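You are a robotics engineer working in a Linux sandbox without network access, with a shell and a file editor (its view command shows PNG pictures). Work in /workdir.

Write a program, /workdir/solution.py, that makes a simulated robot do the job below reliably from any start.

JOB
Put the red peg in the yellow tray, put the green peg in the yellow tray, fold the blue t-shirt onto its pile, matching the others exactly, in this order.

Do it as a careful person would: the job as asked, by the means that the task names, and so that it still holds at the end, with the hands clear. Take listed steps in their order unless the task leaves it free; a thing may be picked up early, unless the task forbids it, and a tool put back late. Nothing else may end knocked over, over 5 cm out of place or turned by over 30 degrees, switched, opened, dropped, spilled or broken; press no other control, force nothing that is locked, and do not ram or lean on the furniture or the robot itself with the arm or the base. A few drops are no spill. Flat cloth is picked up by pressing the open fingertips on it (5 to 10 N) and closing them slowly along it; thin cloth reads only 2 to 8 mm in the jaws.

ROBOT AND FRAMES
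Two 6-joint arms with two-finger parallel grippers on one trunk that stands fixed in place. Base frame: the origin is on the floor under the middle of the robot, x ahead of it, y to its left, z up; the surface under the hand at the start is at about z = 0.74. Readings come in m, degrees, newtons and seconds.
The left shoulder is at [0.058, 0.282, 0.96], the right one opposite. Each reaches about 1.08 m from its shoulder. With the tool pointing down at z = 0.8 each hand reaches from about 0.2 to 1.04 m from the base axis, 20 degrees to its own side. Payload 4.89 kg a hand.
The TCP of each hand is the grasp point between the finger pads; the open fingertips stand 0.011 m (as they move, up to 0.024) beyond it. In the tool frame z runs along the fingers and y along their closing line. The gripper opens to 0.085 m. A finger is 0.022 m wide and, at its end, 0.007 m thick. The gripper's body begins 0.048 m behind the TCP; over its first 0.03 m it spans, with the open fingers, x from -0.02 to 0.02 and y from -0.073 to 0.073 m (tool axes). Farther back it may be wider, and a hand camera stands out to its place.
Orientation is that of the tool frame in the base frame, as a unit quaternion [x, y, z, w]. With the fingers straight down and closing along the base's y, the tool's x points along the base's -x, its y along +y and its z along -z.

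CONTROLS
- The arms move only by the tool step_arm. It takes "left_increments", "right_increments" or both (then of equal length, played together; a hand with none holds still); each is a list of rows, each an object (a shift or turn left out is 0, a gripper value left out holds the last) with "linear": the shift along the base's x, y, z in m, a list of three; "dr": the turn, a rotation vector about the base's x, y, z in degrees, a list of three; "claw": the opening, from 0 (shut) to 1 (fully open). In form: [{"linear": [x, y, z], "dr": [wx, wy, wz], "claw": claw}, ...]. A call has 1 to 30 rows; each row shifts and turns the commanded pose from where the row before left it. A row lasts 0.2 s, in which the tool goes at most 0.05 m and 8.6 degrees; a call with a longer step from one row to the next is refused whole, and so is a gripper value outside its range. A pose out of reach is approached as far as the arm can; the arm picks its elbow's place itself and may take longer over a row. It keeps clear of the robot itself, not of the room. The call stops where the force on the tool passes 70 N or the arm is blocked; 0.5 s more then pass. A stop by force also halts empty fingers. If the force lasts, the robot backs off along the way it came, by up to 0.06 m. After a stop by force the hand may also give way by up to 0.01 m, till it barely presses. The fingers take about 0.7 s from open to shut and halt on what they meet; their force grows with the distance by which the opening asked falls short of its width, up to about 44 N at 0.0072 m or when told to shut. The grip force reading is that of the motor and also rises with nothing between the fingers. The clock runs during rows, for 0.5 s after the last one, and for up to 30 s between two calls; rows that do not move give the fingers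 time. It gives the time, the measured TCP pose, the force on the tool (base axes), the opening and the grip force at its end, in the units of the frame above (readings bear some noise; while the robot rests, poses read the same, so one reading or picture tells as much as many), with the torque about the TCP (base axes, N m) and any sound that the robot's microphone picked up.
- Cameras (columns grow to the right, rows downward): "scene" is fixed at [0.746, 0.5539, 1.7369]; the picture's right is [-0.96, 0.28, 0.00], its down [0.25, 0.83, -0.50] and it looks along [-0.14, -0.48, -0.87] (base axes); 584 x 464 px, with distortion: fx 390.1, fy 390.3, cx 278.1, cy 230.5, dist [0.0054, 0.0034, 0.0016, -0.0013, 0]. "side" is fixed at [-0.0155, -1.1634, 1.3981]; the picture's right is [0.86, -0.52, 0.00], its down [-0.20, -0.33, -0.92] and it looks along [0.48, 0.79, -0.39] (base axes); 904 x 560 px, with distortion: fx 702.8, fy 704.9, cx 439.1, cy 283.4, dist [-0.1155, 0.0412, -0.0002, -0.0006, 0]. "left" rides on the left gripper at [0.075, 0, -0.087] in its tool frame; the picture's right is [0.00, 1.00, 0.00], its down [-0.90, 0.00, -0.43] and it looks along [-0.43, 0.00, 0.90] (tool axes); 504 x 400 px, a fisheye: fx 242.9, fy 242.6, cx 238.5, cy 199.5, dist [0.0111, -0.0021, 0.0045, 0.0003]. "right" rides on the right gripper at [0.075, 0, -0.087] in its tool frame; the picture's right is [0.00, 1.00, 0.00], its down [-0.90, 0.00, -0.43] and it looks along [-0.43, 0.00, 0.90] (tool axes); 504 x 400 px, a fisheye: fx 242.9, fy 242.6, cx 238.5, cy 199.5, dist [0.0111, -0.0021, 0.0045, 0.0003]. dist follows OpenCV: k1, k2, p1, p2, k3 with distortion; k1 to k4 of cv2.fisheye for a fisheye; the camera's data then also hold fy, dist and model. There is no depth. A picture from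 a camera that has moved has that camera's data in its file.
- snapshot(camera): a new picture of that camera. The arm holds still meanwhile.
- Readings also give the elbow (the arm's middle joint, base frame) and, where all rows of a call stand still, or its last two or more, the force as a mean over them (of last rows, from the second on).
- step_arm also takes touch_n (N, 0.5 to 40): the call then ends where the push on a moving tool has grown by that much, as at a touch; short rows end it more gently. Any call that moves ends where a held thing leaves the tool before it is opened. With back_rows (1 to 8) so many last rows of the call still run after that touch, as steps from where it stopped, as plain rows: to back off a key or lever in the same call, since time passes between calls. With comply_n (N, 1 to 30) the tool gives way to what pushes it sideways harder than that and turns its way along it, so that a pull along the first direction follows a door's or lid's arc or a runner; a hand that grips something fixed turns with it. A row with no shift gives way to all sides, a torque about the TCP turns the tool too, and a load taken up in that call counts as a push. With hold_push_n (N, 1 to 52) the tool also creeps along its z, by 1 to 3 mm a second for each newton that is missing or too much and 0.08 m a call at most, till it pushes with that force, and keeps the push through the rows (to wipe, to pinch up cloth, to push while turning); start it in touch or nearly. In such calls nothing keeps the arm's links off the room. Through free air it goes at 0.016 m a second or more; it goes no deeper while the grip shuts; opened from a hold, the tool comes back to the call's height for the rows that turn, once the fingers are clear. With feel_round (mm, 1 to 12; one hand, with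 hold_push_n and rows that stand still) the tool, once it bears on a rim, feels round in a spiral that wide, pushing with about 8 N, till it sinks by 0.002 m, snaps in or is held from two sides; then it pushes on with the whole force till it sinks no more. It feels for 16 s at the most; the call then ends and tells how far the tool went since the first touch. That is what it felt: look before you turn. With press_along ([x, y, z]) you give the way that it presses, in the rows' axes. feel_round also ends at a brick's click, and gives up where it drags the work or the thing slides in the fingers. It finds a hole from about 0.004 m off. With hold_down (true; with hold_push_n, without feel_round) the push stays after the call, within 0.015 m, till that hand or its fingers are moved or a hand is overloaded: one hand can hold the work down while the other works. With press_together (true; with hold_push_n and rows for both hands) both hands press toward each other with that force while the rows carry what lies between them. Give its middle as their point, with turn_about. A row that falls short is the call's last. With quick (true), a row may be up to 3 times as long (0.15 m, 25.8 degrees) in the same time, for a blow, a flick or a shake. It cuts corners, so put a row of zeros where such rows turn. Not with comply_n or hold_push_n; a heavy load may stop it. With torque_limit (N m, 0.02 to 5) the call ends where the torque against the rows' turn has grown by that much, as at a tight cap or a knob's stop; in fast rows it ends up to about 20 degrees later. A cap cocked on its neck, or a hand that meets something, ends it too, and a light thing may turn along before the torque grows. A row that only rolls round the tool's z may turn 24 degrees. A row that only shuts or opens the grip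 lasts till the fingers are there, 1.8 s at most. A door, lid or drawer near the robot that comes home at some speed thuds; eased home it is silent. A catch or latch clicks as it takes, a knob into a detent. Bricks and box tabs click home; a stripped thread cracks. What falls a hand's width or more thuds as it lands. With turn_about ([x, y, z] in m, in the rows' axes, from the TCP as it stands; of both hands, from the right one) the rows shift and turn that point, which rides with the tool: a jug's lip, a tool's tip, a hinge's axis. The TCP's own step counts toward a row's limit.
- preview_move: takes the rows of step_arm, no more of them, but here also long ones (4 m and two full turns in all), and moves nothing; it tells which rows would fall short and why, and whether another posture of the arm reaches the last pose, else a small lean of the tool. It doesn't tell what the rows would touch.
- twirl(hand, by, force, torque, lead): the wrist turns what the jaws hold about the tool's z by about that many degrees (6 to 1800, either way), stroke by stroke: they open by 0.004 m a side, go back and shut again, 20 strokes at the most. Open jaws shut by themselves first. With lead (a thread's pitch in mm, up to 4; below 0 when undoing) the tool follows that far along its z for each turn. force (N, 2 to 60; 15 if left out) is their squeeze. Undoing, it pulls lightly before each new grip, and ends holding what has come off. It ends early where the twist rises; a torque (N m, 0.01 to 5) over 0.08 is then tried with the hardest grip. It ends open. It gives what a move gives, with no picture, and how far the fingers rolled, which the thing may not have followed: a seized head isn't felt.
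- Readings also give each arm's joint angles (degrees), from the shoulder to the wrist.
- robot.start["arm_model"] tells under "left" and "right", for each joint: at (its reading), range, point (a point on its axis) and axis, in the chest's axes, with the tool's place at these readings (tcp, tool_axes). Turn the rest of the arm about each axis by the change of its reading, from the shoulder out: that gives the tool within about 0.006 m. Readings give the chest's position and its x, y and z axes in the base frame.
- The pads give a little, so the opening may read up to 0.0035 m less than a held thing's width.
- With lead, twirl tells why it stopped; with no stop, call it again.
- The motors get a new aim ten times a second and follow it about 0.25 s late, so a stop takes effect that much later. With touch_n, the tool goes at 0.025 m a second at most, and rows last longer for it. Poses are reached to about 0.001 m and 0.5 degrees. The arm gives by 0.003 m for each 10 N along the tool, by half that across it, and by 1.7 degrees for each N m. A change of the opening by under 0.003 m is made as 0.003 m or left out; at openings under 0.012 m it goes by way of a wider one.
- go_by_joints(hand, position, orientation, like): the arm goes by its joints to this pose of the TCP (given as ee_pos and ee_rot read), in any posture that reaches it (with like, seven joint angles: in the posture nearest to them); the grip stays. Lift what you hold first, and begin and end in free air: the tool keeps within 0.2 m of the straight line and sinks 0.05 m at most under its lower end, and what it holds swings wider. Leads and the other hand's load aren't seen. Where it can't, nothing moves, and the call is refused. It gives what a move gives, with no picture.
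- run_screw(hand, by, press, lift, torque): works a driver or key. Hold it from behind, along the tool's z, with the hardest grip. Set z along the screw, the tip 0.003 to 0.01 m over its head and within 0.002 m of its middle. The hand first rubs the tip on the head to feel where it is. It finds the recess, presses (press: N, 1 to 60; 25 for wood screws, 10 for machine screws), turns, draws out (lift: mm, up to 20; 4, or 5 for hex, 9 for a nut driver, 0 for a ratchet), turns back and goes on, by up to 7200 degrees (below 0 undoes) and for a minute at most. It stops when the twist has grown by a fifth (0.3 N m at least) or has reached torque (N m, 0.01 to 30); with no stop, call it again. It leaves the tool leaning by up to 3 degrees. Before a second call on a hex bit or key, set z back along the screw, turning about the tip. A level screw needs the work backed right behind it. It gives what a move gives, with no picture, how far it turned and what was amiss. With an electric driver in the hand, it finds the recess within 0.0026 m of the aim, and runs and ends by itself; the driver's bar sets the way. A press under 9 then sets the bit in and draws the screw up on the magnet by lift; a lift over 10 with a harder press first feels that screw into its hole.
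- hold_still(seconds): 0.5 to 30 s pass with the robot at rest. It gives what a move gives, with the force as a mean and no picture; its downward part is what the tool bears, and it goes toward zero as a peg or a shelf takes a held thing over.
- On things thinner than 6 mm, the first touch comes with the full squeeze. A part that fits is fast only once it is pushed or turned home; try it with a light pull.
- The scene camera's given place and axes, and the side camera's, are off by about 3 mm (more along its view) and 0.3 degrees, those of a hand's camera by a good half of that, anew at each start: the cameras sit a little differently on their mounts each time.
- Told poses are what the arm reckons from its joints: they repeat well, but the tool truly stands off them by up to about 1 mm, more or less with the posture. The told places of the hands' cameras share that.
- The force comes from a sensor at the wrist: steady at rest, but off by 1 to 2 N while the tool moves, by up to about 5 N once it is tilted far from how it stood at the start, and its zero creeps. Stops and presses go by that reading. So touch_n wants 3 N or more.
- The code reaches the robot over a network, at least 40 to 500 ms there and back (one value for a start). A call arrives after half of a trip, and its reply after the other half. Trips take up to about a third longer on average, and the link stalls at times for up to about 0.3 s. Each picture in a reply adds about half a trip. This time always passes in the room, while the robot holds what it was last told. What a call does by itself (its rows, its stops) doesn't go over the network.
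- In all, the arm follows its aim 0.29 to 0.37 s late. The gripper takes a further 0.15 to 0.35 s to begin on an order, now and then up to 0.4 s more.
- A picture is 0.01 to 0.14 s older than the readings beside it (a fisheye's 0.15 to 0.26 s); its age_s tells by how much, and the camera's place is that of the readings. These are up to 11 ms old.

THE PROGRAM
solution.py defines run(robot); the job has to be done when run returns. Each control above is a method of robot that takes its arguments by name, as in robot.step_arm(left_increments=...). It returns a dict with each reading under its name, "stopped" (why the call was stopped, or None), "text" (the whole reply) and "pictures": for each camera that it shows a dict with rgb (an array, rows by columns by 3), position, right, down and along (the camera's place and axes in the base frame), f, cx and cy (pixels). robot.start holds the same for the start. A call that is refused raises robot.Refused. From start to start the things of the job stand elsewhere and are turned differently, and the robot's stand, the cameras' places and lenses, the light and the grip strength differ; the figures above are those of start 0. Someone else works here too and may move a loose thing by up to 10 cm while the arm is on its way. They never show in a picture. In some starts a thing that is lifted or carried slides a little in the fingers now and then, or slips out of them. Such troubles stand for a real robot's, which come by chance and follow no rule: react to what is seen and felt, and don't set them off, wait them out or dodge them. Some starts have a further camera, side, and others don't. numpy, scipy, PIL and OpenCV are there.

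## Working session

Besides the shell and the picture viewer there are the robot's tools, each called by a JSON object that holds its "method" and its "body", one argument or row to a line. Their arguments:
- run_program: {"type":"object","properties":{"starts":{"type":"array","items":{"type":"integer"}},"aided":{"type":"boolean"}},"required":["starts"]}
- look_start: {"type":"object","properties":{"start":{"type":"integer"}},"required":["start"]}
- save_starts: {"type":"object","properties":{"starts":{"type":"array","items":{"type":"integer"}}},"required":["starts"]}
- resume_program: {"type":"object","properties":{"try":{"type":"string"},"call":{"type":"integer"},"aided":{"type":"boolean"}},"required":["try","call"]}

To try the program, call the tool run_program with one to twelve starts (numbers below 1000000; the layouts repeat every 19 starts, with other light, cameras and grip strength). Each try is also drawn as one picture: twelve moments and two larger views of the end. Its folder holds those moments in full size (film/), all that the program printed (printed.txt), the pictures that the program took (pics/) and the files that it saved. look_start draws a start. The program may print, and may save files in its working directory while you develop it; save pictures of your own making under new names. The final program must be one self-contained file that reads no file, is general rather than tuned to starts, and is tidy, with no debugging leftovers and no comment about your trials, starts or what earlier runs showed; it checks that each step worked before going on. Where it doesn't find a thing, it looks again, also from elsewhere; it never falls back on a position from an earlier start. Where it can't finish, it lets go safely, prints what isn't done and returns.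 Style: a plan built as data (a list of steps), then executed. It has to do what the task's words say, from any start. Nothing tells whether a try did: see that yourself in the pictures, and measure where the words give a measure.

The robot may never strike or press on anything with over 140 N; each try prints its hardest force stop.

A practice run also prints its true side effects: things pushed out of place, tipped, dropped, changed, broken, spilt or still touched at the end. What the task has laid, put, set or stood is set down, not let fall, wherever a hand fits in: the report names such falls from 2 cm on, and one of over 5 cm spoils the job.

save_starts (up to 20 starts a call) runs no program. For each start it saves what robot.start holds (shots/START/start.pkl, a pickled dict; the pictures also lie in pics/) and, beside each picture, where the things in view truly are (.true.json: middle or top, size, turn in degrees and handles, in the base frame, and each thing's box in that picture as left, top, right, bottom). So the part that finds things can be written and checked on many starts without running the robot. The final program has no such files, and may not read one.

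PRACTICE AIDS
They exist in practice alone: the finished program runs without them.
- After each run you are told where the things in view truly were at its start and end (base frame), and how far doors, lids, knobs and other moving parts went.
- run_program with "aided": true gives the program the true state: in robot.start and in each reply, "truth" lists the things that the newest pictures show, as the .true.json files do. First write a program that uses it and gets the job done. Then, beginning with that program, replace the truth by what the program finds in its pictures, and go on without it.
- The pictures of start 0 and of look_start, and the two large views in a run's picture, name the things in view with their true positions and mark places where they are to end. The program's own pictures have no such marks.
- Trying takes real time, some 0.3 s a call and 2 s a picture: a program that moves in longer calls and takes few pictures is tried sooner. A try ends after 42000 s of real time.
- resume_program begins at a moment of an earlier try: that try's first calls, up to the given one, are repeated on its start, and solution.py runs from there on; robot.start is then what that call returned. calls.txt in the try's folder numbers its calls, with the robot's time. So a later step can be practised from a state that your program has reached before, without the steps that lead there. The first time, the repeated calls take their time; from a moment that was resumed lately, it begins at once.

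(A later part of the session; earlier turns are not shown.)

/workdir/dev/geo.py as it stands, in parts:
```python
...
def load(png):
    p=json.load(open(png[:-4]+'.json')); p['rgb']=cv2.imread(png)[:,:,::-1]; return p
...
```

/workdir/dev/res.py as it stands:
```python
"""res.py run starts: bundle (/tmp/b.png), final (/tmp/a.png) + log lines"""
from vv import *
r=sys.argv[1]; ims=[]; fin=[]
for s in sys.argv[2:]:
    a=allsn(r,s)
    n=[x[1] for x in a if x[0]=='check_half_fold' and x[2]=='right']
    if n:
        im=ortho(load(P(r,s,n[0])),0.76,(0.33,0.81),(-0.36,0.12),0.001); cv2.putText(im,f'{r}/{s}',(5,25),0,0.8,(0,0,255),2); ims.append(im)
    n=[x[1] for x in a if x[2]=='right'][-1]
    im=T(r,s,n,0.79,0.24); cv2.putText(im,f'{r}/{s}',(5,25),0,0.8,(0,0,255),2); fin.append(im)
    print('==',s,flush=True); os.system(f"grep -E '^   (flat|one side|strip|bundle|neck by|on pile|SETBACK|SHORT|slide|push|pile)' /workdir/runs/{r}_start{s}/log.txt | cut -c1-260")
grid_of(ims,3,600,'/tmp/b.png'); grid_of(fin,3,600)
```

{"method": "run_program", "body": {
  "starts": [5,18,13,0,12,17],
  "aided": true
}}

```text
start 5: the program ran to its end; ended at 259 s after 127 calls; force stops 0; side effects: none; picture: runs/030_start5/film.png
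truly, at the start (base frame, m): red peg middle [0.693, 0.313, 0.748], turned 23.0 degrees; peg tray top [0.78, -0.49, 0.744], turned -90.0 degrees; green peg middle [0.818, 0.288, 0.748], turned -155.0 degrees; blue t-shirt middle [0.5, -0.032, 0.749], its own corners (two of the hem, then the upper outer ends) [[0.528, -0.053, 0.767], [0.48, 0.062, 0.75], [0.558, -0.136, 0.771], [0.5, 0.29, 0.741]], the middle of its top edge [0.661, -0.059, 0.742], 44% lying open; folded blue t-shirt middle [0.517, -0.503, 0.769], turned -85.0 degrees; folded blue t-shirt middle [0.534, -0.504, 0.749], turned -87.0 degrees; yellow tray middle [0.78, -0.49, 0.755], turned -90.0 degrees
truly, at the end (base frame, m): red peg middle [0.777, -0.516, 0.752], turned -1.0 degrees; peg tray top [0.78, -0.49, 0.744], turned -90.0 degrees; green peg middle [0.777, -0.467, 0.752], turned 179.0 degrees; blue t-shirt middle [0.497, -0.512, 0.792], its own corners (two of the hem, then the upper outer ends) [[0.615, -0.439, 0.792], [0.636, -0.551, 0.795], [0.551, -0.468, 0.801], [0.476, -0.451, 0.799]], the middle of its top edge [0.678, -0.491, 0.781], 28% lying open; folded blue t-shirt middle [0.517, -0.503, 0.769], turned -85.0 degrees; folded blue t-shirt middle [0.534, -0.504, 0.749], turned -87.0 degrees; yellow tray middle [0.78, -0.49, 0.755], turned -90.0 degrees
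Both pegs are in the tray and the shirt is folded on its pile.

start 18: the program ran to its end; ended at 274 s after 122 calls; force stops 0; side effects: none; picture: runs/030_start18/film.png
truly, at the start (base frame, m): red peg middle [0.535, 0.333, 0.748], turned -24.0 degrees; peg tray top [0.73, -0.44, 0.744], turned -90.0 degrees; green peg middle [0.518, 0.434, 0.748], turned -91.0 degrees; blue t-shirt middle [0.471, -0.007, 0.749], its own corners (two of the hem, then the upper outer ends) [[0.497, -0.03, 0.767], [0.457, 0.088, 0.75], [0.521, -0.114, 0.771], [0.493, 0.315, 0.741]], the middle of its top edge [0.629, -0.045, 0.742], 44% lying open
truly, at the end (base frame, m): red peg middle [0.725, -0.467, 0.752], turned -2.0 degrees; peg tray top [0.73, -0.44, 0.744], turned -90.0 degrees; green peg middle [0.727, -0.418, 0.752], turned 0.0 degrees; blue t-shirt middle [0.44, -0.467, 0.791], its own corners (two of the hem, then the upper outer ends) [[0.561, -0.371, 0.791], [0.575, -0.528, 0.788], [0.489, -0.427, 0.797], [0.485, -0.419, 0.784]], the middle of its top edge [0.626, -0.453, 0.781], 30% lying open; folded blue t-shirt middle [0.458, -0.471, 0.769], turned -86.0 degrees; folded blue t-shirt middle [0.474, -0.474, 0.749], turned -89.0 degrees
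Both pegs are in the tray and the shirt is folded on its pile.

start 13: the program ran to its end; ended at 319 s after 131 calls; force stops 0; side effects: none; picture: runs/030_start13/film.png
truly, at the start (base frame, m): red peg middle [0.645, 0.343, 0.748], turned 84.0 degrees; peg tray top [0.83, -0.59, 0.744], turned -90.0 degrees; green peg middle [0.756, 0.233, 0.748], turned 161.0 degrees; blue t-shirt middle [0.54, -0.15, 0.749], its own corners (two of the hem, then the upper outer ends) [[0.564, -0.174, 0.767], [0.531, -0.054, 0.75], [0.585, -0.259, 0.771], [0.577, 0.171, 0.741]], the middle of its top edge [0.696, -0.195, 0.742], 44% lying open; folded blue t-shirt middle [0.572, -0.586, 0.769], turned -89.0 degrees; folded blue t-shirt middle [0.59, -0.593, 0.749], turned -91.0 degrees; yellow tray middle [0.83, -0.59, 0.755], turned -90.0 degrees
truly, at the end (base frame, m): red peg middle [0.83, -0.615, 0.752], turned 0.0 degrees; peg tray top [0.83, -0.59, 0.744], turned -90.0 degrees; green peg middle [0.83, -0.568, 0.752], turned -177.0 degrees; blue t-shirt middle [0.553, -0.578, 0.792], its own corners (two of the hem, then the upper outer ends) [[0.654, -0.482, 0.793], [0.696, -0.635, 0.788], [0.603, -0.545, 0.802], [0.556, -0.516, 0.784]], the middle of its top edge [0.736, -0.564, 0.781], 29% lying open; folded blue t-shirt middle [0.569, -0.579, 0.769], turned -87.0 degrees; folded blue t-shirt middle [0.585, -0.582, 0.749], turned -89.0 degrees; yellow tray middle [0.83, -0.59, 0.755], turned -90.0 degrees
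Both pegs are in the tray and the shirt is folded on its pile.

start 0: the program ran to its end; ended at 315 s after 152 calls; force stops 0; side effects: none; picture: runs/030_start0/film.png
truly, at the start (base frame, m): red peg middle [0.707, 0.401, 0.748], turned 88.0 degrees; peg tray top [0.78, -0.44, 0.744], turned -90.0 degrees; green peg middle [0.77, 0.426, 0.748], turned 123.0 degrees; blue t-shirt middle [0.582, 0.017, 0.749], its own corners (two of the hem, then the upper outer ends) [[0.611, -0.001, 0.767], [0.553, 0.109, 0.75], [0.649, -0.08, 0.771], [0.55, 0.338, 0.741]], the middle of its top edge [0.744, 0.006, 0.742], 43% lying open; folded blue t-shirt middle [0.514, -0.444, 0.769], turned -88.0 degrees; folded blue t-shirt middle [0.532, -0.449, 0.749], turned -91.0 degrees
truly, at the end (base frame, m): red peg middle [0.781, -0.466, 0.752], turned -2.0 degrees; peg tray top [0.78, -0.44, 0.744], turned -90.0 degrees; green peg middle [0.781, -0.42, 0.752], turned -178.0 degrees; blue t-shirt middle [0.495, -0.447, 0.792], its own corners (two of the hem, then the upper outer ends) [[0.629, -0.384, 0.791], [0.623, -0.502, 0.789], [0.547, -0.412, 0.791], [0.482, -0.38, 0.787]], the middle of its top edge [0.68, -0.45, 0.781], 30% lying open; folded blue t-shirt middle [0.514, -0.444, 0.769], turned -88.0 degrees; folded blue t-shirt middle [0.532, -0.449, 0.749], turned -91.0 degrees
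Could not check that it lies flat: the shirt does not lie flat.
Could not check that it lies flat: the shirt lies face down.
Both pegs are in the tray and the shirt is folded on its pile.

start 12: the program ran to its end; ended at 295 s after 140 calls; force stops 0; side effects: none; picture: runs/030_start12/film.png
truly, at the start (base frame, m): red peg middle [0.496, 0.402, 0.748], turned 129.0 degrees; peg tray top [0.78, -0.44, 0.744], turned -90.0 degrees; green peg middle [0.67, 0.395, 0.748], turned 140.0 degrees; blue t-shirt middle [0.521, -0.007, 0.749], its own corners (two of the hem, then the upper outer ends) [[0.547, -0.03, 0.767], [0.507, 0.088, 0.75], [0.571, -0.114, 0.771], [0.543, 0.315, 0.741]], the middle of its top edge [0.679, -0.045, 0.742], 44% lying open; yellow tray middle [0.78, -0.44, 0.755], turned -90.0 degrees; folded blue t-shirt middle [0.508, -0.448, 0.769], turned -90.0 degrees; folded blue t-shirt middle [0.525, -0.456, 0.749], turned -93.0 degrees
truly, at the end (base frame, m): red peg middle [0.778, -0.468, 0.752], turned -180.0 degrees; peg tray top [0.78, -0.44, 0.744], turned -90.0 degrees; green peg middle [0.781, -0.418, 0.752], turned -179.0 degrees; blue t-shirt middle [0.489, -0.45, 0.792], its own corners (two of the hem, then the upper outer ends) [[0.615, -0.371, 0.79], [0.618, -0.505, 0.786], [0.546, -0.413, 0.791], [0.487, -0.374, 0.801]], the middle of its top edge [0.673, -0.445, 0.781], 30% lying open; folded blue t-shirt middle [0.508, -0.448, 0.769], turned -90.0 degrees; folded blue t-shirt middle [0.525, -0.456, 0.749], turned -93.0 degrees
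Could not check the first fold: the first fold is out of place.
Both pegs are in the tray and the shirt is folded on its pile.

start 17: the program ran to its end; ended at 359 s after 141 calls; force stops 0; side effects: none; picture: runs/030_start17/film.png
truly, at the start (base frame, m): red peg middle [0.526, 0.402, 0.748], turned 40.0 degrees; peg tray top [0.78, -0.44, 0.744], turned -90.0 degrees; green peg middle [0.637, 0.355, 0.748], turned -42.0 degrees; blue t-shirt middle [0.476, 0.002, 0.749], its own corners (two of the hem, then the upper outer ends) [[0.501, -0.022, 0.767], [0.465, 0.098, 0.75], [0.522, -0.106, 0.771], [0.507, 0.323, 0.741]], the middle of its top edge [0.633, -0.04, 0.742], 44% lying open; folded blue t-shirt middle [0.52, -0.443, 0.769], turned -88.0 degrees; folded blue t-shirt middle [0.537, -0.448, 0.749], turned -90.0 degrees
truly, at the end (base frame, m): red peg middle [0.777, -0.465, 0.752], turned 1.0 degrees; peg tray top [0.78, -0.44, 0.744], turned -90.0 degrees; green peg middle [0.777, -0.417, 0.752], turned 0.0 degrees; blue t-shirt middle [0.498, -0.437, 0.793], its own corners (two of the hem, then the upper outer ends) [[0.63, -0.366, 0.787], [0.633, -0.514, 0.786], [0.516, -0.471, 0.784], [0.486, -0.388, 0.784]], the middle of its top edge [0.683, -0.429, 0.781], 29% lying open; folded blue t-shirt middle [0.52, -0.443, 0.769], turned -88.0 degrees; folded blue t-shirt middle [0.537, -0.448, 0.749], turned -90.0 degrees
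Could not check the second fold: the second fold is out of place.
Could not check the result: the shirt does not match its pile.
Not done: check the result.
```

```bash
cd /workdir/dev; python3 -u res.py 030 5 18 13 0 12 17 2>&1 | grep -v "SHORT 0.00"
```

```text
== 5
   SHORT 0.276 right joints allow a turn about the tool's z of: [160.0, -180.0]
   SHORT 0.024 right joints allow a turn about the tool's z of: [260.0, -90.0]
   flat [0.577 0.382] 87.6 0.95 side 87.6 [-0.649 -0.239] 0.301 [0.56381106 0.16613086]
   one side [0.547 0.404] 89.7 0.91 fold 89.7 [ 0.    -0.137] sleeve [-0.16 -0.18] corner [-0.626 -0.076] 0.266
   strip [0.559 0.399] 88.3 0.94 90.0 [-0.    -0.004] edges [[0.135, 0.141, 0.143, 0.143, 0.143, 0.138, 0.138, 0.138, 0.136, 0.138, 0.138, 0.136], [0.136, 0.136, 0.138, 0.138, 0.138, 0.141, 0.138, 0.138, 0.136, 0.136, 0.136, 0.136]]
   bundle [0.557 0.033] -90.5 hem [0.289 0.001] lengths [0.306, 0.311, 0.33, 0.355, 0.328] widths [[-0.145, 0.137], [-0.141, 0.143], [-0.141, 0.143], [-0.141, 0.138], [-0.14, 0.136]]
   neck by print [ 0.344 -0.007]
   slide 0.0
   push 0.0
   pile Box([0.5115, -0.5041], 4.4, [0.3532, 0.2776]) -> Box([0.5127, -0.5048], 5.0, [0.355, 0.2778])
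   on pile Box([0.5127, -0.5048], 5.0, [0.355, 0.2778]) [-0.185 -0.161] [0.177 0.137] neck [ 0.161 -0.011] Box([0.5098, -0.5167], 5.0, [0.3619, 0.2978]) fill 0.896
== 18
   flat [0.566 0.398] 89.5 0.95 side 90.0 [-0.654 -0.23 ] 0.306 [0.55518115 0.178716  ]
   one side [0.545 0.408] 90.4 0.93 fold 89.4 [ 0.002 -0.132] sleeve [-0.152 -0.174] corner [-0.63  -0.068] 0.263
   strip [0.552 0.403] 90.0 0.95 90.0 [-0.     0.001] edges [[0.137, 0.14, 0.14, 0.14, 0.137, 0.137, 0.137, 0.137, 0.137, 0.139, 0.142, 0.139], [0.137, 0.137, 0.139, 0.139, 0.139, 0.137, 0.137, 0.137, 0.137, 0.137, 0.137, 0.14]]
   bundle [0.552 0.037] -89.5 hem [ 0.291 -0.001] lengths [0.328, 0.347, 0.345, 0.354, 0.331] widths [[-0.14, 0.141], [-0.141, 0.141], [-0.141, 0.14], [-0.142, 0.14], [-0.142, 0.142]]
   neck by print [ 0.343 -0.004]
   slide 0.0
   push 0.0
   pile Box([0.4512, -0.4744], 2.9, [0.3546, 0.2774]) -> Box([0.4518, -0.4742], 3.1, [0.3551, 0.2771])
   on pile Box([0.4518, -0.4742], 3.1, [0.3551, 0.2771]) [-0.182 -0.143] [0.18  0.155] neck [0.162 0.003] Box([0.4503, -0.4683], 3.1, [0.3618, 0.2983]) fill 0.924
== 13
   flat [0.574 0.363] 80.8 0.92 side 79.6 [-0.663 -0.231] 0.278 [0.53367347 0.1453665 ]
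   one side [0.549 0.395] 90.3 0.95 fold 89.7 [ 0.002 -0.14 ] sleeve [-0.156 -0.183] corner [-0.621 -0.073] 0.266
   strip [0.557 0.391] 89.7 0.95 89.8 [-0.    -0.001] edges [[0.133, 0.137, 0.14, 0.14, 0.137, 0.139, 0.142, 0.139, 0.139, 0.141, 0.141, 0.143], [0.134, 0.137, 0.137, 0.139, 0.142, 0.137, 0.14, 0.138, 0.138, 0.141, 0.138, 0.138]]
   bundle [0.553 0.028] -90.6 hem [0.296 0.003] lengths [0.326, 0.351, 0.339, 0.357, 0.326] widths [[-0.146, 0.141], [-0.142, 0.144], [-0.142, 0.142], [-0.141, 0.138], [-0.141, 0.141]]
   neck by print [ 0.343 -0.002]
   slide 0.0
   push 0.02
   pile Box([0.5654, -0.5555], 1.0, [0.3519, 0.2777]) -> Box([0.5627, -0.5657], 2.6, [0.3525, 0.2783])
   on pile Box([0.5627, -0.5905], 2.6, [0.3525, 0.2783]) [-0.181 -0.145] [0.185 0.159] neck [0.164 0.008] Box([0.5646, -0.5837], 2.6, [0.3657, 0.3039]) fill 0.896
== 0
   SHORT 0.014 right joints allow a turn about the tool's z of: [250.0, -90.0]
   flat [0.562 0.414] 87.3 0.9 side 87.5 [-0.645 -0.237] 0.295 [0.54318213 0.19366656]
   SETBACK check that it lies flat the shirt does not lie flat
   flat [0.559 0.42 ] 88.0 0.94 side 90.0 [-0.653 -0.251] 0.303 None
   SETBACK check that it lies flat the shirt lies face down
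   SHORT 0.017 right joints allow a turn about the tool's z of: [250.0, -90.0]
   flat [0.55 0.44] 88.6 0.95 side 88.0 [-0.653 -0.24 ] 0.295 [0.55513954 0.21968895]
   one side [0.541 0.438] 90.4 0.92 fold 90.4 [ 0.    -0.137] sleeve [-0.163 -0.161] corner [-0.624 -0.08 ] 0.261
   strip [0.542 0.435] 91.6 0.93 91.6 [-0.     0.002] edges [[0.134, 0.137, 0.139, 0.143, 0.142, 0.14, 0.142, 0.141, 0.139, 0.141, 0.14, 0.144], [0.136, 0.137, 0.138, 0.139, 0.14, 0.141, 0.142, 0.141, 0.14, 0.141, 0.139, 0.138]]
   bundle [0.551 0.07 ] -84.7 hem [ 0.29  -0.016] lengths [0.313, 0.341, 0.337, 0.346, 0.323] widths [[-0.142, 0.147], [-0.144, 0.144], [-0.146, 0.147], [-0.148, 0.148], [-0.15, 0.15]]
   neck by print [ 0.336 -0.024]
   slide 0.0
   push 0.0
   pile Box([0.5095, -0.4473], 1.1, [0.3537, 0.2804]) -> Box([0.5103, -0.4478], 1.7, [0.3547, 0.2787])
   on pile Box([0.5103, -0.4478], 1.7, [0.3547, 0.2787]) [-0.183 -0.155] [0.177 0.152] neck [ 0.154 -0.023] Box([0.5075, -0.4493], 1.7, [0.3603, 0.3071]) fill 0.91
== 12
   SHORT 0.022 right joints allow a turn about the tool's z of: [250.0, -90.0]
   flat [0.571 0.418] 88.5 0.94 side 89.3 [-0.649 -0.235] 0.303 [0.55614287 0.20381919]
   one side [0.553 0.441] 89.5 0.91 fold 89.7 [-0.001 -0.14 ] sleeve [-0.163 -0.181] corner [-0.632 -0.075] 0.267
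   SETBACK check the first fold the first fold is out of place
   SHORT 0.016 right joints allow a turn about the tool's z of: [250.0, -90.0]
   flat [0.553 0.438] 89.0 0.91 side 88.6 [-0.659 -0.236] 0.3 [0.5574765  0.21992014]
   one side [0.542 0.426] 90.7 0.97 fold 91.1 [-0.001 -0.14 ] sleeve [-0.163 -0.173] corner [-0.628 -0.072] 0.264
   strip [0.544 0.423] 91.0 0.96 92.1 [-0.    -0.002] edges [[0.13, 0.136, 0.141, 0.14, 0.137, 0.136, 0.138, 0.137, 0.139, 0.141, 0.14, 0.139], [0.135, 0.135, 0.136, 0.137, 0.137, 0.138, 0.139, 0.14, 0.138, 0.138, 0.137, 0.135]]
   bundle [0.552 0.058] -86.9 hem [ 0.292 -0.002] lengths [0.319, 0.348, 0.34, 0.353, 0.338] widths [[-0.145, 0.139], [-0.141, 0.143], [-0.142, 0.14], [-0.142, 0.14], [-0.142, 0.142]]
   neck by print [ 0.346 -0.015]
   slide 0.0
   push 0.0
   pile Box([0.5037, -0.4525], 0.0, [0.3525, 0.275]) -> Box([0.5034, -0.4496], -0.9, [0.3547, 0.2785])
   on pile Box([0.5034, -0.4496], -0.9, [0.3547, 0.2785]) [-0.179 -0.156] [0.18  0.141] neck [ 0.163 -0.021] Box([0.5034, -0.4574], -0.9, [0.359, 0.2969]) fill 0.925
== 17
   SHORT 0.011 right joints allow a turn about the tool's z of: [250.0, -90.0]
   flat [0.566 0.422] 89.4 0.93 side 87.0 [-0.657 -0.222] 0.304 [0.553925   0.20531587]
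   one side [0.548 0.445] 87.6 0.93 fold 89.4 [-0.004 -0.137] sleeve [-0.173 -0.178] corner [-0.636 -0.069] 0.262
   strip [0.559 0.441] 87.0 0.92 89.7 [-0.    -0.004] edges [[0.137, 0.139, 0.139, 0.136, 0.136, 0.138, 0.135, 0.135, 0.137, 0.139, 0.142, 0.139], [0.134, 0.137, 0.137, 0.138, 0.138, 0.138, 0.139, 0.139, 0.137, 0.137, 0.135, 0.135]]
   SETBACK check the second fold the second fold is out of place
   SHORT 0.01 right joints allow a turn about the tool's z of: [250.0, -90.0]
   flat [0.464 0.448] 91.5 0.81 side 93.6 [-0.646 -0.246] 0.249 [0.49389383 0.23367777]
   one side [0.554 0.432] 88.2 0.86 fold 89.4 [-0.003 -0.144] sleeve [-0.183 -0.16 ] corner [-0.623 -0.081] 0.257
   strip [0.557 0.429] 89.7 0.87 90.0 [-0.    -0.007] edges [[0.136, 0.141, 0.141, 0.141, 0.138, 0.138, 0.136, 0.136, 0.138, 0.143, 0.138, 0.141], [0.133, 0.136, 0.138, 0.141, 0.141, 0.141, 0.138, 0.138, 0.141, 0.141, 0.138, 0.136]]
   bundle [0.546 0.063] -89.4 hem [0.285 0.001] lengths [0.305, 0.336, 0.336, 0.347, 0.325] widths [[-0.142, 0.145], [-0.146, 0.146], [-0.149, 0.15], [-0.149, 0.147], [-0.147, 0.149]]
   neck by print [ 0.339 -0.025]
   slide 0.0
   push 0.0
   pile Box([0.5122, -0.4456], 2.1, [0.3511, 0.2787]) -> Box([0.513, -0.4443], 1.4, [0.3538, 0.277])
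   on pile Box([0.513, -0.4443], 1.4, [0.3538, 0.277]) [-0.18  -0.151] [0.173 0.152] neck [ 0.161 -0.026] Box([0.509, -0.4437], 1.4, [0.353, 0.3024]) fill 0.921
   SETBACK check the result the shirt does not match its pile
```

View /tmp/a.png

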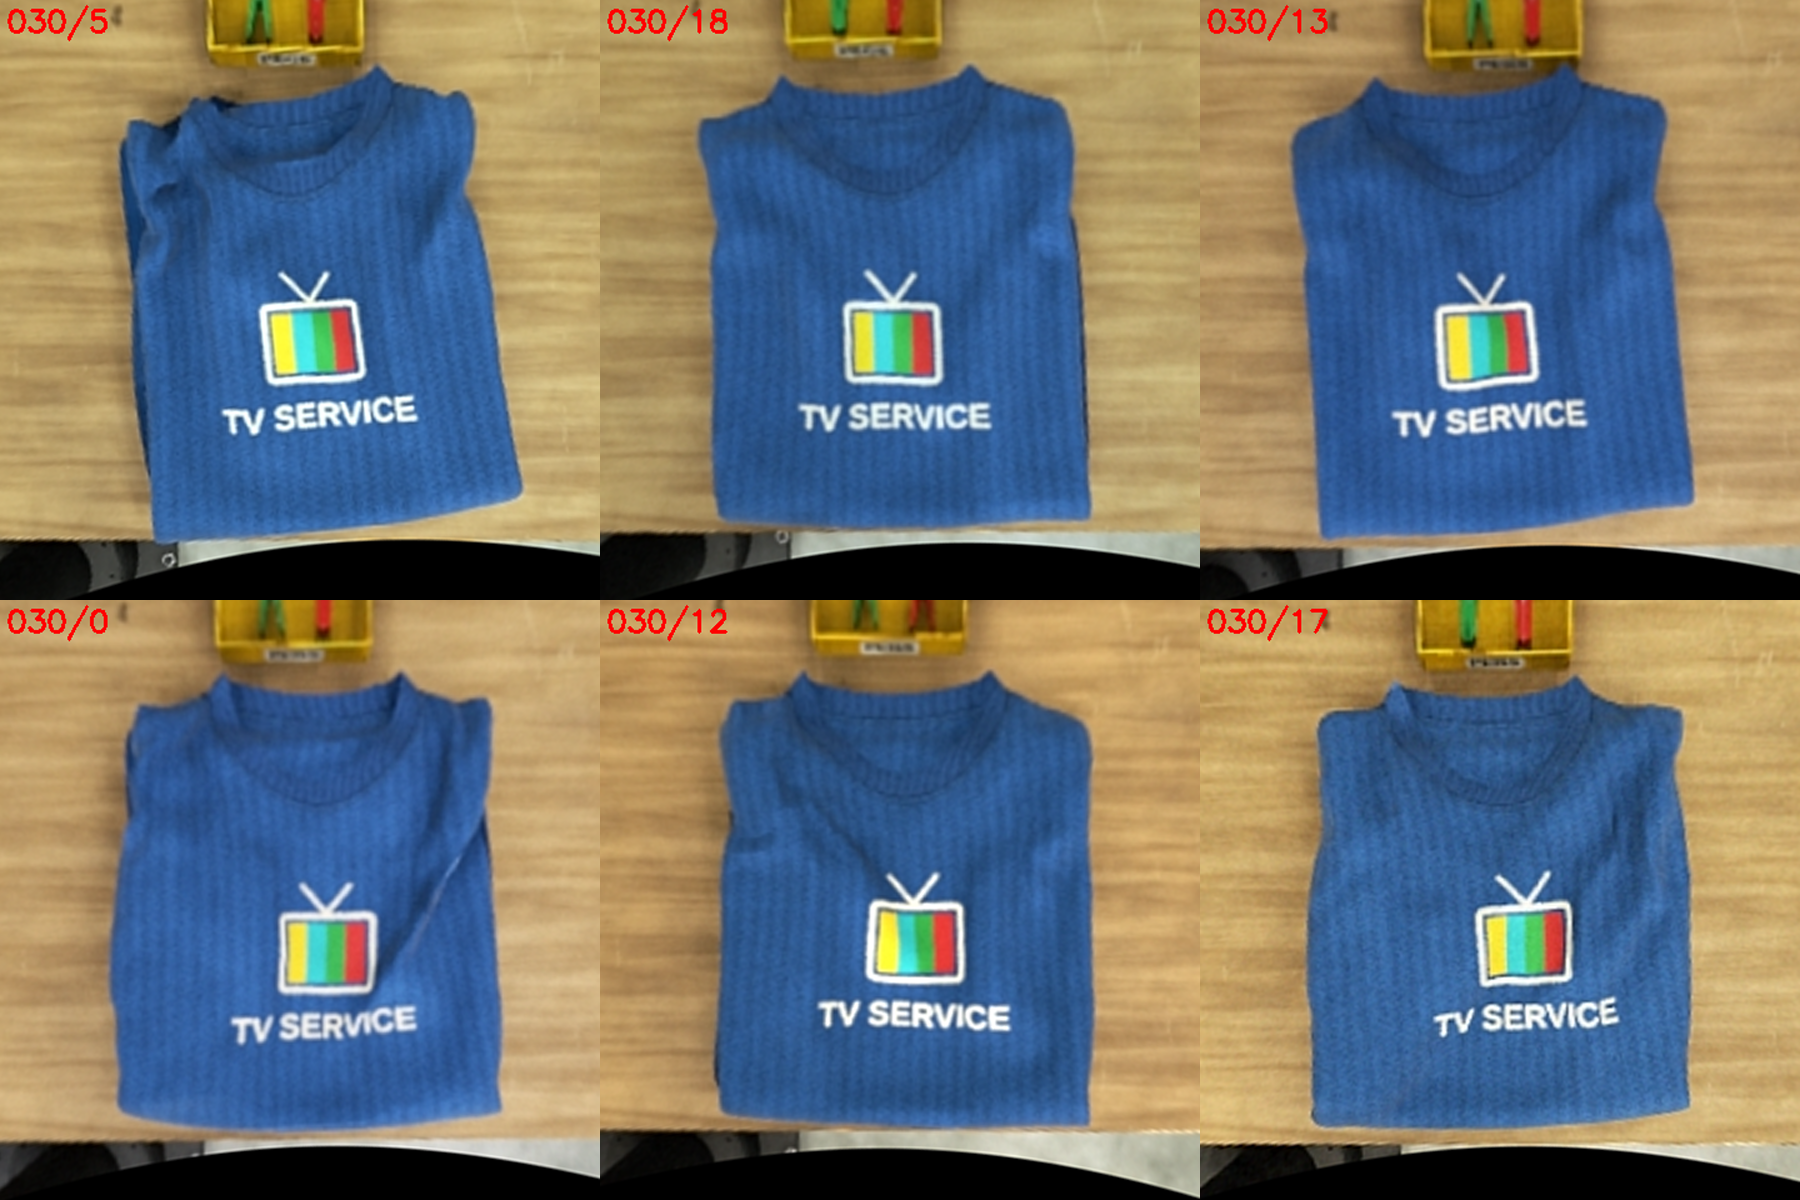

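View /tmp/b.png

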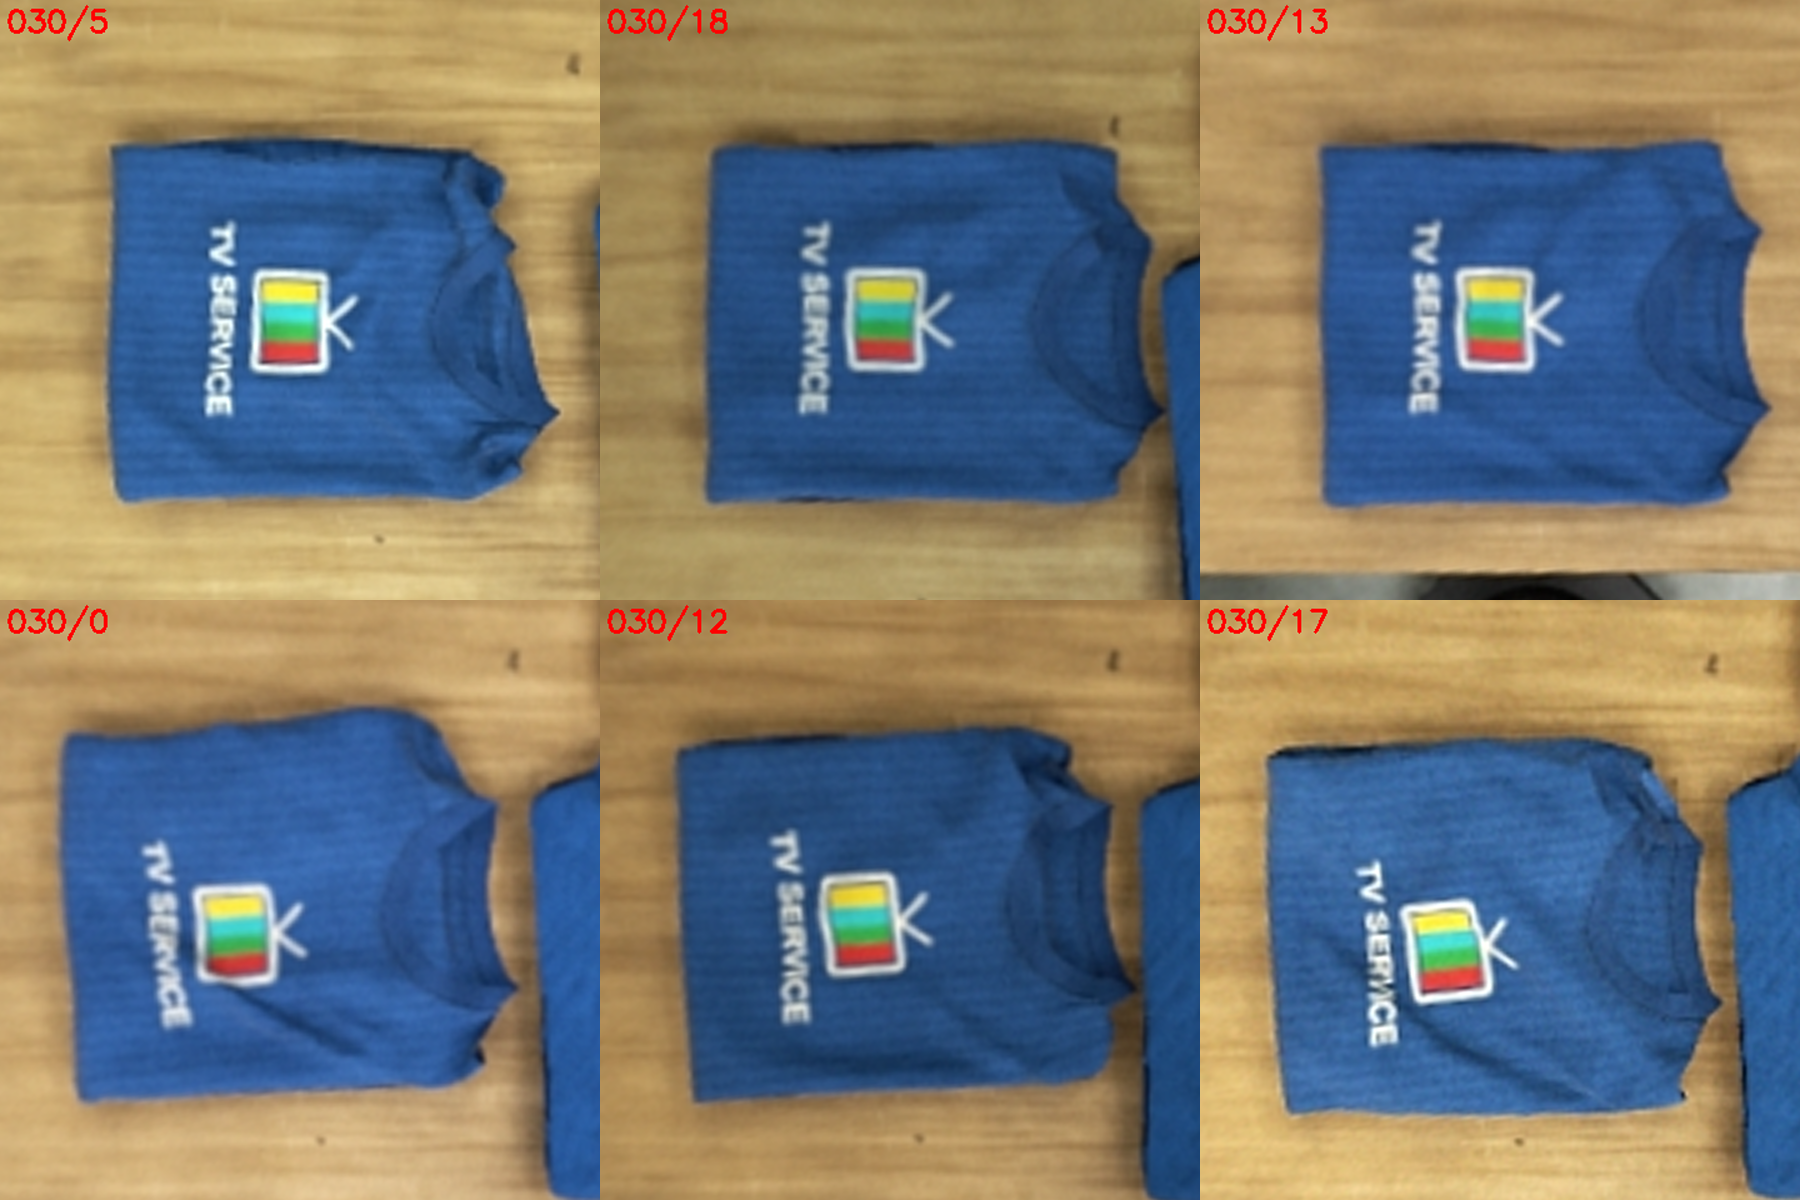

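```bash
cd /workdir; for s in 5 0 12 17 18 13; do echo "== $s"; awk '/STAGE fold_in_half/{p=1} /STAGE check_half_fold/{p=0} p' runs/030_start$s/log.txt | grep -v "^     T" | cut -c1-230; done; grep -B3 -A3 "SHORT 0.276" runs/030_start5/log.txt | grep -v "^     T" | cut -c1-250
```

```text
== 5
STAGE fold_in_half
   grip left [0.681 0.376 0.761] [ -30.    4. -120.]
   grip right [0.427 0.379 0.761] [ 30.   4. -60.]
      starts [[-0.045, -0.114], [-0.042, 0.116]] hem -0.655 crease -0.352
105 [carry<take_cloth<fold_in_half] t=207.4 rows=19 wall=13 stop=None | l [0.68, 0.375, 0.802] F [-0.2, -0.9, 0.6] w 0.0504 ff 0.0 | r [0.427, 0.379, 0.801] F [-0.1, -0.4, 0.7] w 0.0504 ff 0.1
106 [carry<take_cloth<fold_in_half] t=208.8 rows=3 wall=23 stop=None | l [0.681, 0.375, 0.764] F [-0.9, 0.4, 5.7] w 0.0509 ff 0.6 | r [0.428, 0.379, 0.763] F [-0.4, -0.6, 3.4] w 0.0504 ff 0.8
107 [take_cloth<fold_in_half] t=213.1 rows=11 wall=164 stop=None | l [0.674, 0.362, 0.767] F [-1.1, 1.1, 6.8] w 0.008 ff 3.6 | r [0.436, 0.366, 0.766] F [0.5, -1.3, 4.7] w 0.0083 ff 2.2
108 [take_cloth<fold_in_half] t=215.1 rows=6 wall=79 stop=None | l [0.674, 0.362, 0.767] F [-0.4, -1.6, 6.7] w 0.0035 ff 7.1 | r [0.436, 0.366, 0.767] F [0.8, -1.7, 6.7] w 0.004 ff 21.6
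109 [take_cloth<fold_in_half] t=217.1 rows=6 wall=81 stop=None | l [0.674, 0.361, 0.767] F [-1.2, 0.4, 7.3] w 0.0029 ff 19.4 | r [0.436, 0.366, 0.767] F [0.9, -1.7, 6.5] w 0.004 ff 21.1
110 [carry<fold_in_half] t=221.0 rows=15 wall=147 stop=None | l [0.677, -0.264, 0.783] F [-0.2, -0.1, 0.9] w 0.0029 ff 19.1 | r [0.43, -0.267, 0.783] F [-0.6, 0.2, 0.1] w 0.0035 ff 21.9
111 [release<fold_in_half] t=223.0 rows=3 wall=72 stop=None | l [0.662, -0.247, 0.853] F [0.3, -0.7, 0.1] w 0.0397 ff 0.1 | r [0.43, -0.267, 0.854] F [-0.5, -0.3, -0.3] w 0.0397 ff 0.0
== 0
STAGE fold_in_half
   grip left [0.678 0.414 0.761] [ -28.    4. -118.]
   grip right [0.415 0.408 0.762] [ 32.   6. -14.]
      starts [[-0.047, -0.122], [-0.045, 0.116]] hem -0.656 crease -0.352
133 [carry<take_cloth<fold_in_half] t=269.9 rows=19 wall=32 stop=None | l [0.678, 0.416, 0.802] F [-0.4, 0.6, 0.3] w 0.0504 ff 0.1 | r [0.414, 0.408, 0.804] F [1.1, 0.2, 1.1] w 0.0504 ff 0.1
134 [carry<take_cloth<fold_in_half] t=271.3 rows=3 wall=34 stop=None | l [0.677, 0.416, 0.764] F [-1.0, 0.3, 7.2] w 0.0508 ff 1.2 | r [0.414, 0.407, 0.765] F [0.5, 0.1, 1.9] w 0.0504 ff 0.2
135 [take_cloth<fold_in_half] t=274.9 rows=11 wall=176 stop=None | l [0.671, 0.402, 0.768] F [-1.2, 2.3, 8.1] w 0.0036 ff 44.6 | r [0.422, 0.395, 0.768] F [0.8, -0.2, 2.6] w 0.0036 ff 34.1
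136 [carry<fold_in_half] t=279.5 rows=14 wall=211 stop=None | l [0.692, -0.22, 0.783] F [0.0, 1.5, 1.9] w 0.0036 ff 43.6 | r [0.435, -0.231, 0.786] F [0.8, 1.3, 1.7] w 0.0032 ff 34.2
137 [release<fold_in_half] t=281.7 rows=3 wall=66 stop=None | l [0.678, -0.206, 0.852] F [0.4, 0.0, -0.2] w 0.0404 ff 0.0 | r [0.435, -0.232, 0.855] F [0.8, 0.7, -0.3] w 0.0404 ff 0.2
== 12
STAGE fold_in_half
   grip left [0.673 0.402 0.761] [ -28.    4. -118.]
   grip right [0.417 0.393 0.761] [ 32.   4. -58.]
      starts [[-0.048, -0.118], [-0.047, 0.114]] hem -0.657 crease -0.352
120 [carry<take_cloth<fold_in_half] t=250.7 rows=19 wall=16 stop=None | l [0.673, 0.4, 0.802] F [-0.1, -0.5, 0.4] w 0.0504 ff 0.0 | r [0.417, 0.391, 0.802] F [0.3, 1.2, 0.5] w 0.0504 ff 0.0
121 [carry<take_cloth<fold_in_half] t=252.0 rows=3 wall=38 stop=None | l [0.673, 0.401, 0.763] F [-0.5, -0.1, 4.2] w 0.0504 ff 0.4 | r [0.418, 0.392, 0.763] F [-0.7, -0.4, 2.1] w 0.0504 ff 0.6
122 [take_cloth<fold_in_half] t=255.3 rows=11 wall=155 stop=None | l [0.667, 0.388, 0.767] F [-1.3, -1.2, 7.7] w 0.0068 ff 11.4 | r [0.426, 0.379, 0.767] F [0.8, 0.2, 4.2] w 0.0043 ff 20.2
123 [take_cloth<fold_in_half] t=257.2 rows=6 wall=83 stop=None | l [0.667, 0.388, 0.767] F [-0.8, -1.2, 8.1] w 0.005 ff 27.6 | r [0.426, 0.379, 0.767] F [0.8, 0.4, 4.2] w 0.0043 ff 20.9
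124 [carry<fold_in_half] t=261.0 rows=15 wall=143 stop=None | l [0.693, -0.233, 0.785] F [-1.1, 0.3, 0.2] w 0.0047 ff 27.8 | r [0.443, -0.245, 0.784] F [0.3, 0.8, 0.3] w 0.004 ff 19.7
125 [release<fold_in_half] t=262.9 rows=3 wall=75 stop=None | l [0.679, -0.218, 0.853] F [0.1, 0.1, -0.6] w 0.0396 ff 0.1 | r [0.443, -0.244, 0.853] F [-0.3, 0.4, -0.5] w 0.04 ff 0.0
== 17
STAGE fold_in_half
   grip left [0.681 0.402 0.761] [ -30.    4. -120.]
   grip right [0.423 0.401 0.762] [ 30.   6. -15.]
      starts [[-0.049, -0.119], [-0.049, 0.114]] hem -0.651 crease -0.352
122 [carry<take_cloth<fold_in_half] t=306.8 rows=19 wall=19 stop=None | l [0.68, 0.403, 0.802] F [-0.1, -0.5, 0.9] w 0.0503 ff 0.1 | r [0.422, 0.399, 0.804] F [0.1, 0.3, 0.2] w 0.0499 ff 0.0
123 [carry<take_cloth<fold_in_half] t=308.6 rows=3 wall=32 stop=None | l [0.68, 0.403, 0.764] F [0.0, -0.2, 5.8] w 0.0503 ff 0.9 | r [0.423, 0.399, 0.764] F [-0.5, 0.3, 1.0] w 0.0499 ff 0.3
124 [take_cloth<fold_in_half] t=313.7 rows=11 wall=187 stop=None | l [0.672, 0.39, 0.767] F [-0.6, -0.9, 8.5] w 0.0039 ff 45.1 | r [0.43, 0.386, 0.767] F [0.9, 0.2, 3.7] w 0.0035 ff 45.1
125 [carry<fold_in_half] t=318.1 rows=14 wall=148 stop=None | l [0.677, -0.23, 0.783] F [0.1, -0.7, 1.8] w 0.0039 ff 45.7 | r [0.427, -0.232, 0.785] F [0.6, 0.8, 1.1] w 0.0035 ff 44.7
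126 [release<fold_in_half] t=320.4 rows=3 wall=67 stop=None | l [0.663, -0.215, 0.853] F [-0.2, -0.9, 0.7] w 0.0402 ff 0.1 | r [0.427, -0.232, 0.855] F [0.6, -0.2, -0.1] w 0.0406 ff 0.1
== 18
STAGE fold_in_half
   grip left [0.683 0.381 0.761] [ -30.    4. -120.]
   grip right [0.424 0.381 0.761] [ 30.   4. -60.]
      starts [[-0.044, -0.117], [-0.044, 0.118]] hem -0.657 crease -0.352
103 [carry<take_cloth<fold_in_half] t=227.7 rows=19 wall=13 stop=None | l [0.684, 0.383, 0.801] F [0.2, 0.3, 0.2] w 0.0503 ff 0.0 | r [0.423, 0.381, 0.8] F [0.8, 0.4, -0.4] w 0.05 ff 0.0
104 [carry<take_cloth<fold_in_half] t=229.2 rows=3 wall=30 stop=None | l [0.685, 0.382, 0.763] F [0.0, 0.6, 4.6] w 0.0503 ff 0.8 | r [0.422, 0.382, 0.763] F [-0.4, -1.2, 4.9] w 0.0503 ff 0.1
105 [take_cloth<fold_in_half] t=233.8 rows=11 wall=191 stop=None | l [0.677, 0.37, 0.767] F [-2.0, -0.6, 7.4] w 0.0048 ff 26.0 | r [0.431, 0.368, 0.766] F [0.8, -1.0, 6.8] w 0.0052 ff 18.1
106 [carry<fold_in_half] t=237.8 rows=15 wall=166 stop=None | l [0.68, -0.258, 0.783] F [-0.7, 0.6, 0.7] w 0.0044 ff 25.7 | r [0.425, -0.261, 0.782] F [0.9, 0.7, 0.6] w 0.0048 ff 16.6
107 [release<fold_in_half] t=240.0 rows=3 wall=87 stop=None | l [0.665, -0.241, 0.852] F [0.2, 0.1, -0.2] w 0.0403 ff 0.0 | r [0.425, -0.261, 0.852] F [-0.3, 0.1, -0.2] w 0.0407 ff 0.0
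== 13
STAGE fold_in_half
   grip left [0.688 0.366 0.761] [ -30.    4. -120.]
   grip right [0.427 0.369 0.761] [ 30.   4. -60.]
      starts [[-0.046, -0.121], [-0.044, 0.116]] hem -0.659 crease -0.352
105 [carry<take_cloth<fold_in_half] t=246.6 rows=18 wall=15 stop=None | l [0.688, 0.367, 0.801] F [0.1, -0.2, 0.4] w 0.0505 ff 0.0 | r [0.428, 0.368, 0.801] F [0.1, 0.2, 0.3] w 0.0505 ff 0.1
106 [carry<take_cloth<fold_in_half] t=248.2 rows=3 wall=29 stop=None | l [0.688, 0.367, 0.763] F [1.1, 0.1, 4.2] w 0.0505 ff 0.0 | r [0.428, 0.368, 0.763] F [-0.2, 0.0, 5.0] w 0.0508 ff 0.6
107 [take_cloth<fold_in_half] t=253.2 rows=11 wall=220 stop=None | l [0.68, 0.354, 0.767] F [-1.9, -2.3, 8.4] w 0.006 ff 20.9 | r [0.435, 0.356, 0.767] F [1.9, -1.3, 6.6] w 0.0055 ff 20.3
108 [carry<fold_in_half] t=257.4 rows=15 wall=180 stop=None | l [0.681, -0.269, 0.783] F [-0.6, 0.7, 2.3] w 0.0055 ff 20.2 | r [0.428, -0.274, 0.783] F [0.3, 0.7, 1.2] w 0.0047 ff 18.4
109 [release<fold_in_half] t=259.7 rows=3 wall=83 stop=None | l [0.665, -0.25, 0.851] F [-0.3, 0.1, 1.1] w 0.0405 ff 0.1 | r [0.428, -0.273, 0.853] F [-0.1, 0.4, 0.5] w 0.04 ff 0.1
10 [take_peg<put_peg_in_tray<<lambda>] t=12.9 rows=1 wall=6 stop=None | l [0.57, 0.25, 1.33] F [0.0, 0.1, 0.0] w 0.0851 ff 0.0 | r [0.687, 0.312, 0.768] F [-1.1, -0.3, 1.1] w 0.0461 ff 0.0
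11 [take_peg<put_peg_in_tray<<lambda>] t=14.5 rows=1 wall=4 stop=None | l [0.57, 0.25, 1.33] F [0.3, -0.1, 0.1] w 0.0851 ff 0.1 | r [0.687, 0.312, 0.768] F [-1.1, -0.3, 1.1] w 0.0176 ff 21.6
12 [carry_peg<lay_peg_in_tray<put_peg_in_tray] t=18.4 rows=25 wall=13 stop=stopped in row 16 (right hand): the held thing left the tool; the commanded pose is now the measured one | l [0.57, 0.25, 1.33] F [-0.1, 0.2, 0.1] w 0.0851 ff 0.1 | r [0.749, 
   SHORT 0.276 right joints allow a turn about the tool's z of: [160.0, -180.0]
13 [let_go<put_peg_down<lay_peg_in_tray] t=19.8 rows=1 wall=3 stop=None | l [0.57, 0.25, 1.33] F [0.1, -0.1, 0.2] w 0.0851 ff 0.2 | r [0.749, -0.078, 0.811] F [-0.2, 0.3, 0.0] w 0.012 ff 0.0
14 [let_go<put_peg_down<lay_peg_in_tray] t=21.6 rows=5 wall=5 stop=None | l [0.57, 0.25, 1.33] F [0.2, -0.2, 0.2] w 0.0851 ff 0.0 | r [0.728, -0.082, 0.93] F [-0.3, -0.1, -0.4] w 0.0851 ff 0.0
15 [overview<search<put_peg_in_tray] t=24.5 rows=11 wall=7 stop=None | l [0.57, 0.25, 1.33] F [0.2, -0.2, -0.3] w 0.0851 ff 0.0 | r [0.57, -0.33, 1.331] F [-0.4, -0.2, -0.6] w 0.0851 ff 0.1
```

```bash
cd /workdir; for s in 5 18 13 0 12 17; do grep "^     T" runs/030_start$s/log.txt | tail -1; done; python3 - <<'EOF'
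import json
T=json.load(open('/workdir/shots/5/pics/000_scene.true.json'))['things']
for t in T:
    if 'shirt' in t['name']: print(t)
EOF
```

```text
     T [[0.615, -0.439, 0.792], [0.636, -0.551, 0.795], [0.551, -0.468, 0.801], [0.476, -0.451, 0.799]] [0.678, -0.491, 0.781] 0.28 0.827 [[0.646, -0.374, 0.817], [0.32, -0.391, 0.794], [0.36, -0.678, 0.799], [0.678, -0.631, 0.796]] 
     T [[0.561, -0.371, 0.791], [0.575, -0.528, 0.788], [0.489, -0.427, 0.797], [0.485, -0.419, 0.784]] [0.626, -0.453, 0.781] 0.3 0.816 [[0.598, -0.313, 0.795], [0.278, -0.33, 0.787], [0.283, -0.62, 0.801], [0.607, -0.603, 0.79]] 
     T [[0.654, -0.482, 0.793], [0.696, -0.635, 0.788], [0.603, -0.545, 0.802], [0.556, -0.516, 0.784]] [0.736, -0.564, 0.781] 0.29 0.822 [[0.703, -0.424, 0.789], [0.384, -0.449, 0.804], [0.406, -0.737, 0.796], [0.722, -0.718, 0.791]] 
     T [[0.629, -0.384, 0.791], [0.623, -0.502, 0.789], [0.547, -0.412, 0.791], [0.482, -0.38, 0.787]] [0.68, -0.45, 0.781] 0.3 0.831 [[0.653, -0.326, 0.823], [0.347, -0.302, 0.782], [0.345, -0.602, 0.787], [0.667, -0.589, 0.803]] 
     T [[0.615, -0.371, 0.79], [0.618, -0.505, 0.786], [0.546, -0.413, 0.791], [0.487, -0.374, 0.801]] [0.673, -0.445, 0.781] 0.3 0.828 [[0.642, -0.309, 0.794], [0.337, -0.311, 0.794], [0.329, -0.598, 0.803], [0.645, -0.595, 0.793]] 
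     T [[0.63, -0.366, 0.787], [0.633, -0.514, 0.786], [0.516, -0.471, 0.784], [0.486, -0.388, 0.784]] [0.683, -0.429, 0.781] 0.29 0.828 [[0.651, -0.306, 0.81], [0.349, -0.298, 0.801], [0.351, -0.596, 0.793], [0.665, -0.588, 0.798]] 
{'name': 'blue t-shirt', 'centre': [0.5, -0.032, 0.749], 'corners': [[0.49, 0.299, 0.741], [0.355, 0.208, 0.746], [0.415, -0.266, 0.771], [0.636, -0.268, 0.75]], 'top_z': 0.796, 'own_corners': [[0.528, -0.053, 0.767], [0.48, 0.062, 0.75], [0.558, -0.136, 0.771], [0.5, 0.29, 0.741]], 'lies_open': 0.44, 'neck': [0.661, -0.059, 0.742], 'box': [210, 155, 411, 330]}
{'name': 'folded blue t-shirt', 'centre': [0.517, -0.503, 0.769], 'size': [0.286, 0.372, 0.02], 'yaw': -85.0, 'tilt': 0, 'foot_top_z': [0.76, 0.779], 'box': [152, 95, 287, 166]}
{'name': 'folded blue t-shirt', 'centre': [0.534, -0.504, 0.749], 'size': [0.286, 0.372, 0.02], 'yaw': -87.0, 'tilt': 0, 'foot_top_z': [0.736, 0.762], 'box': [151, 127, 285, 171]}
```

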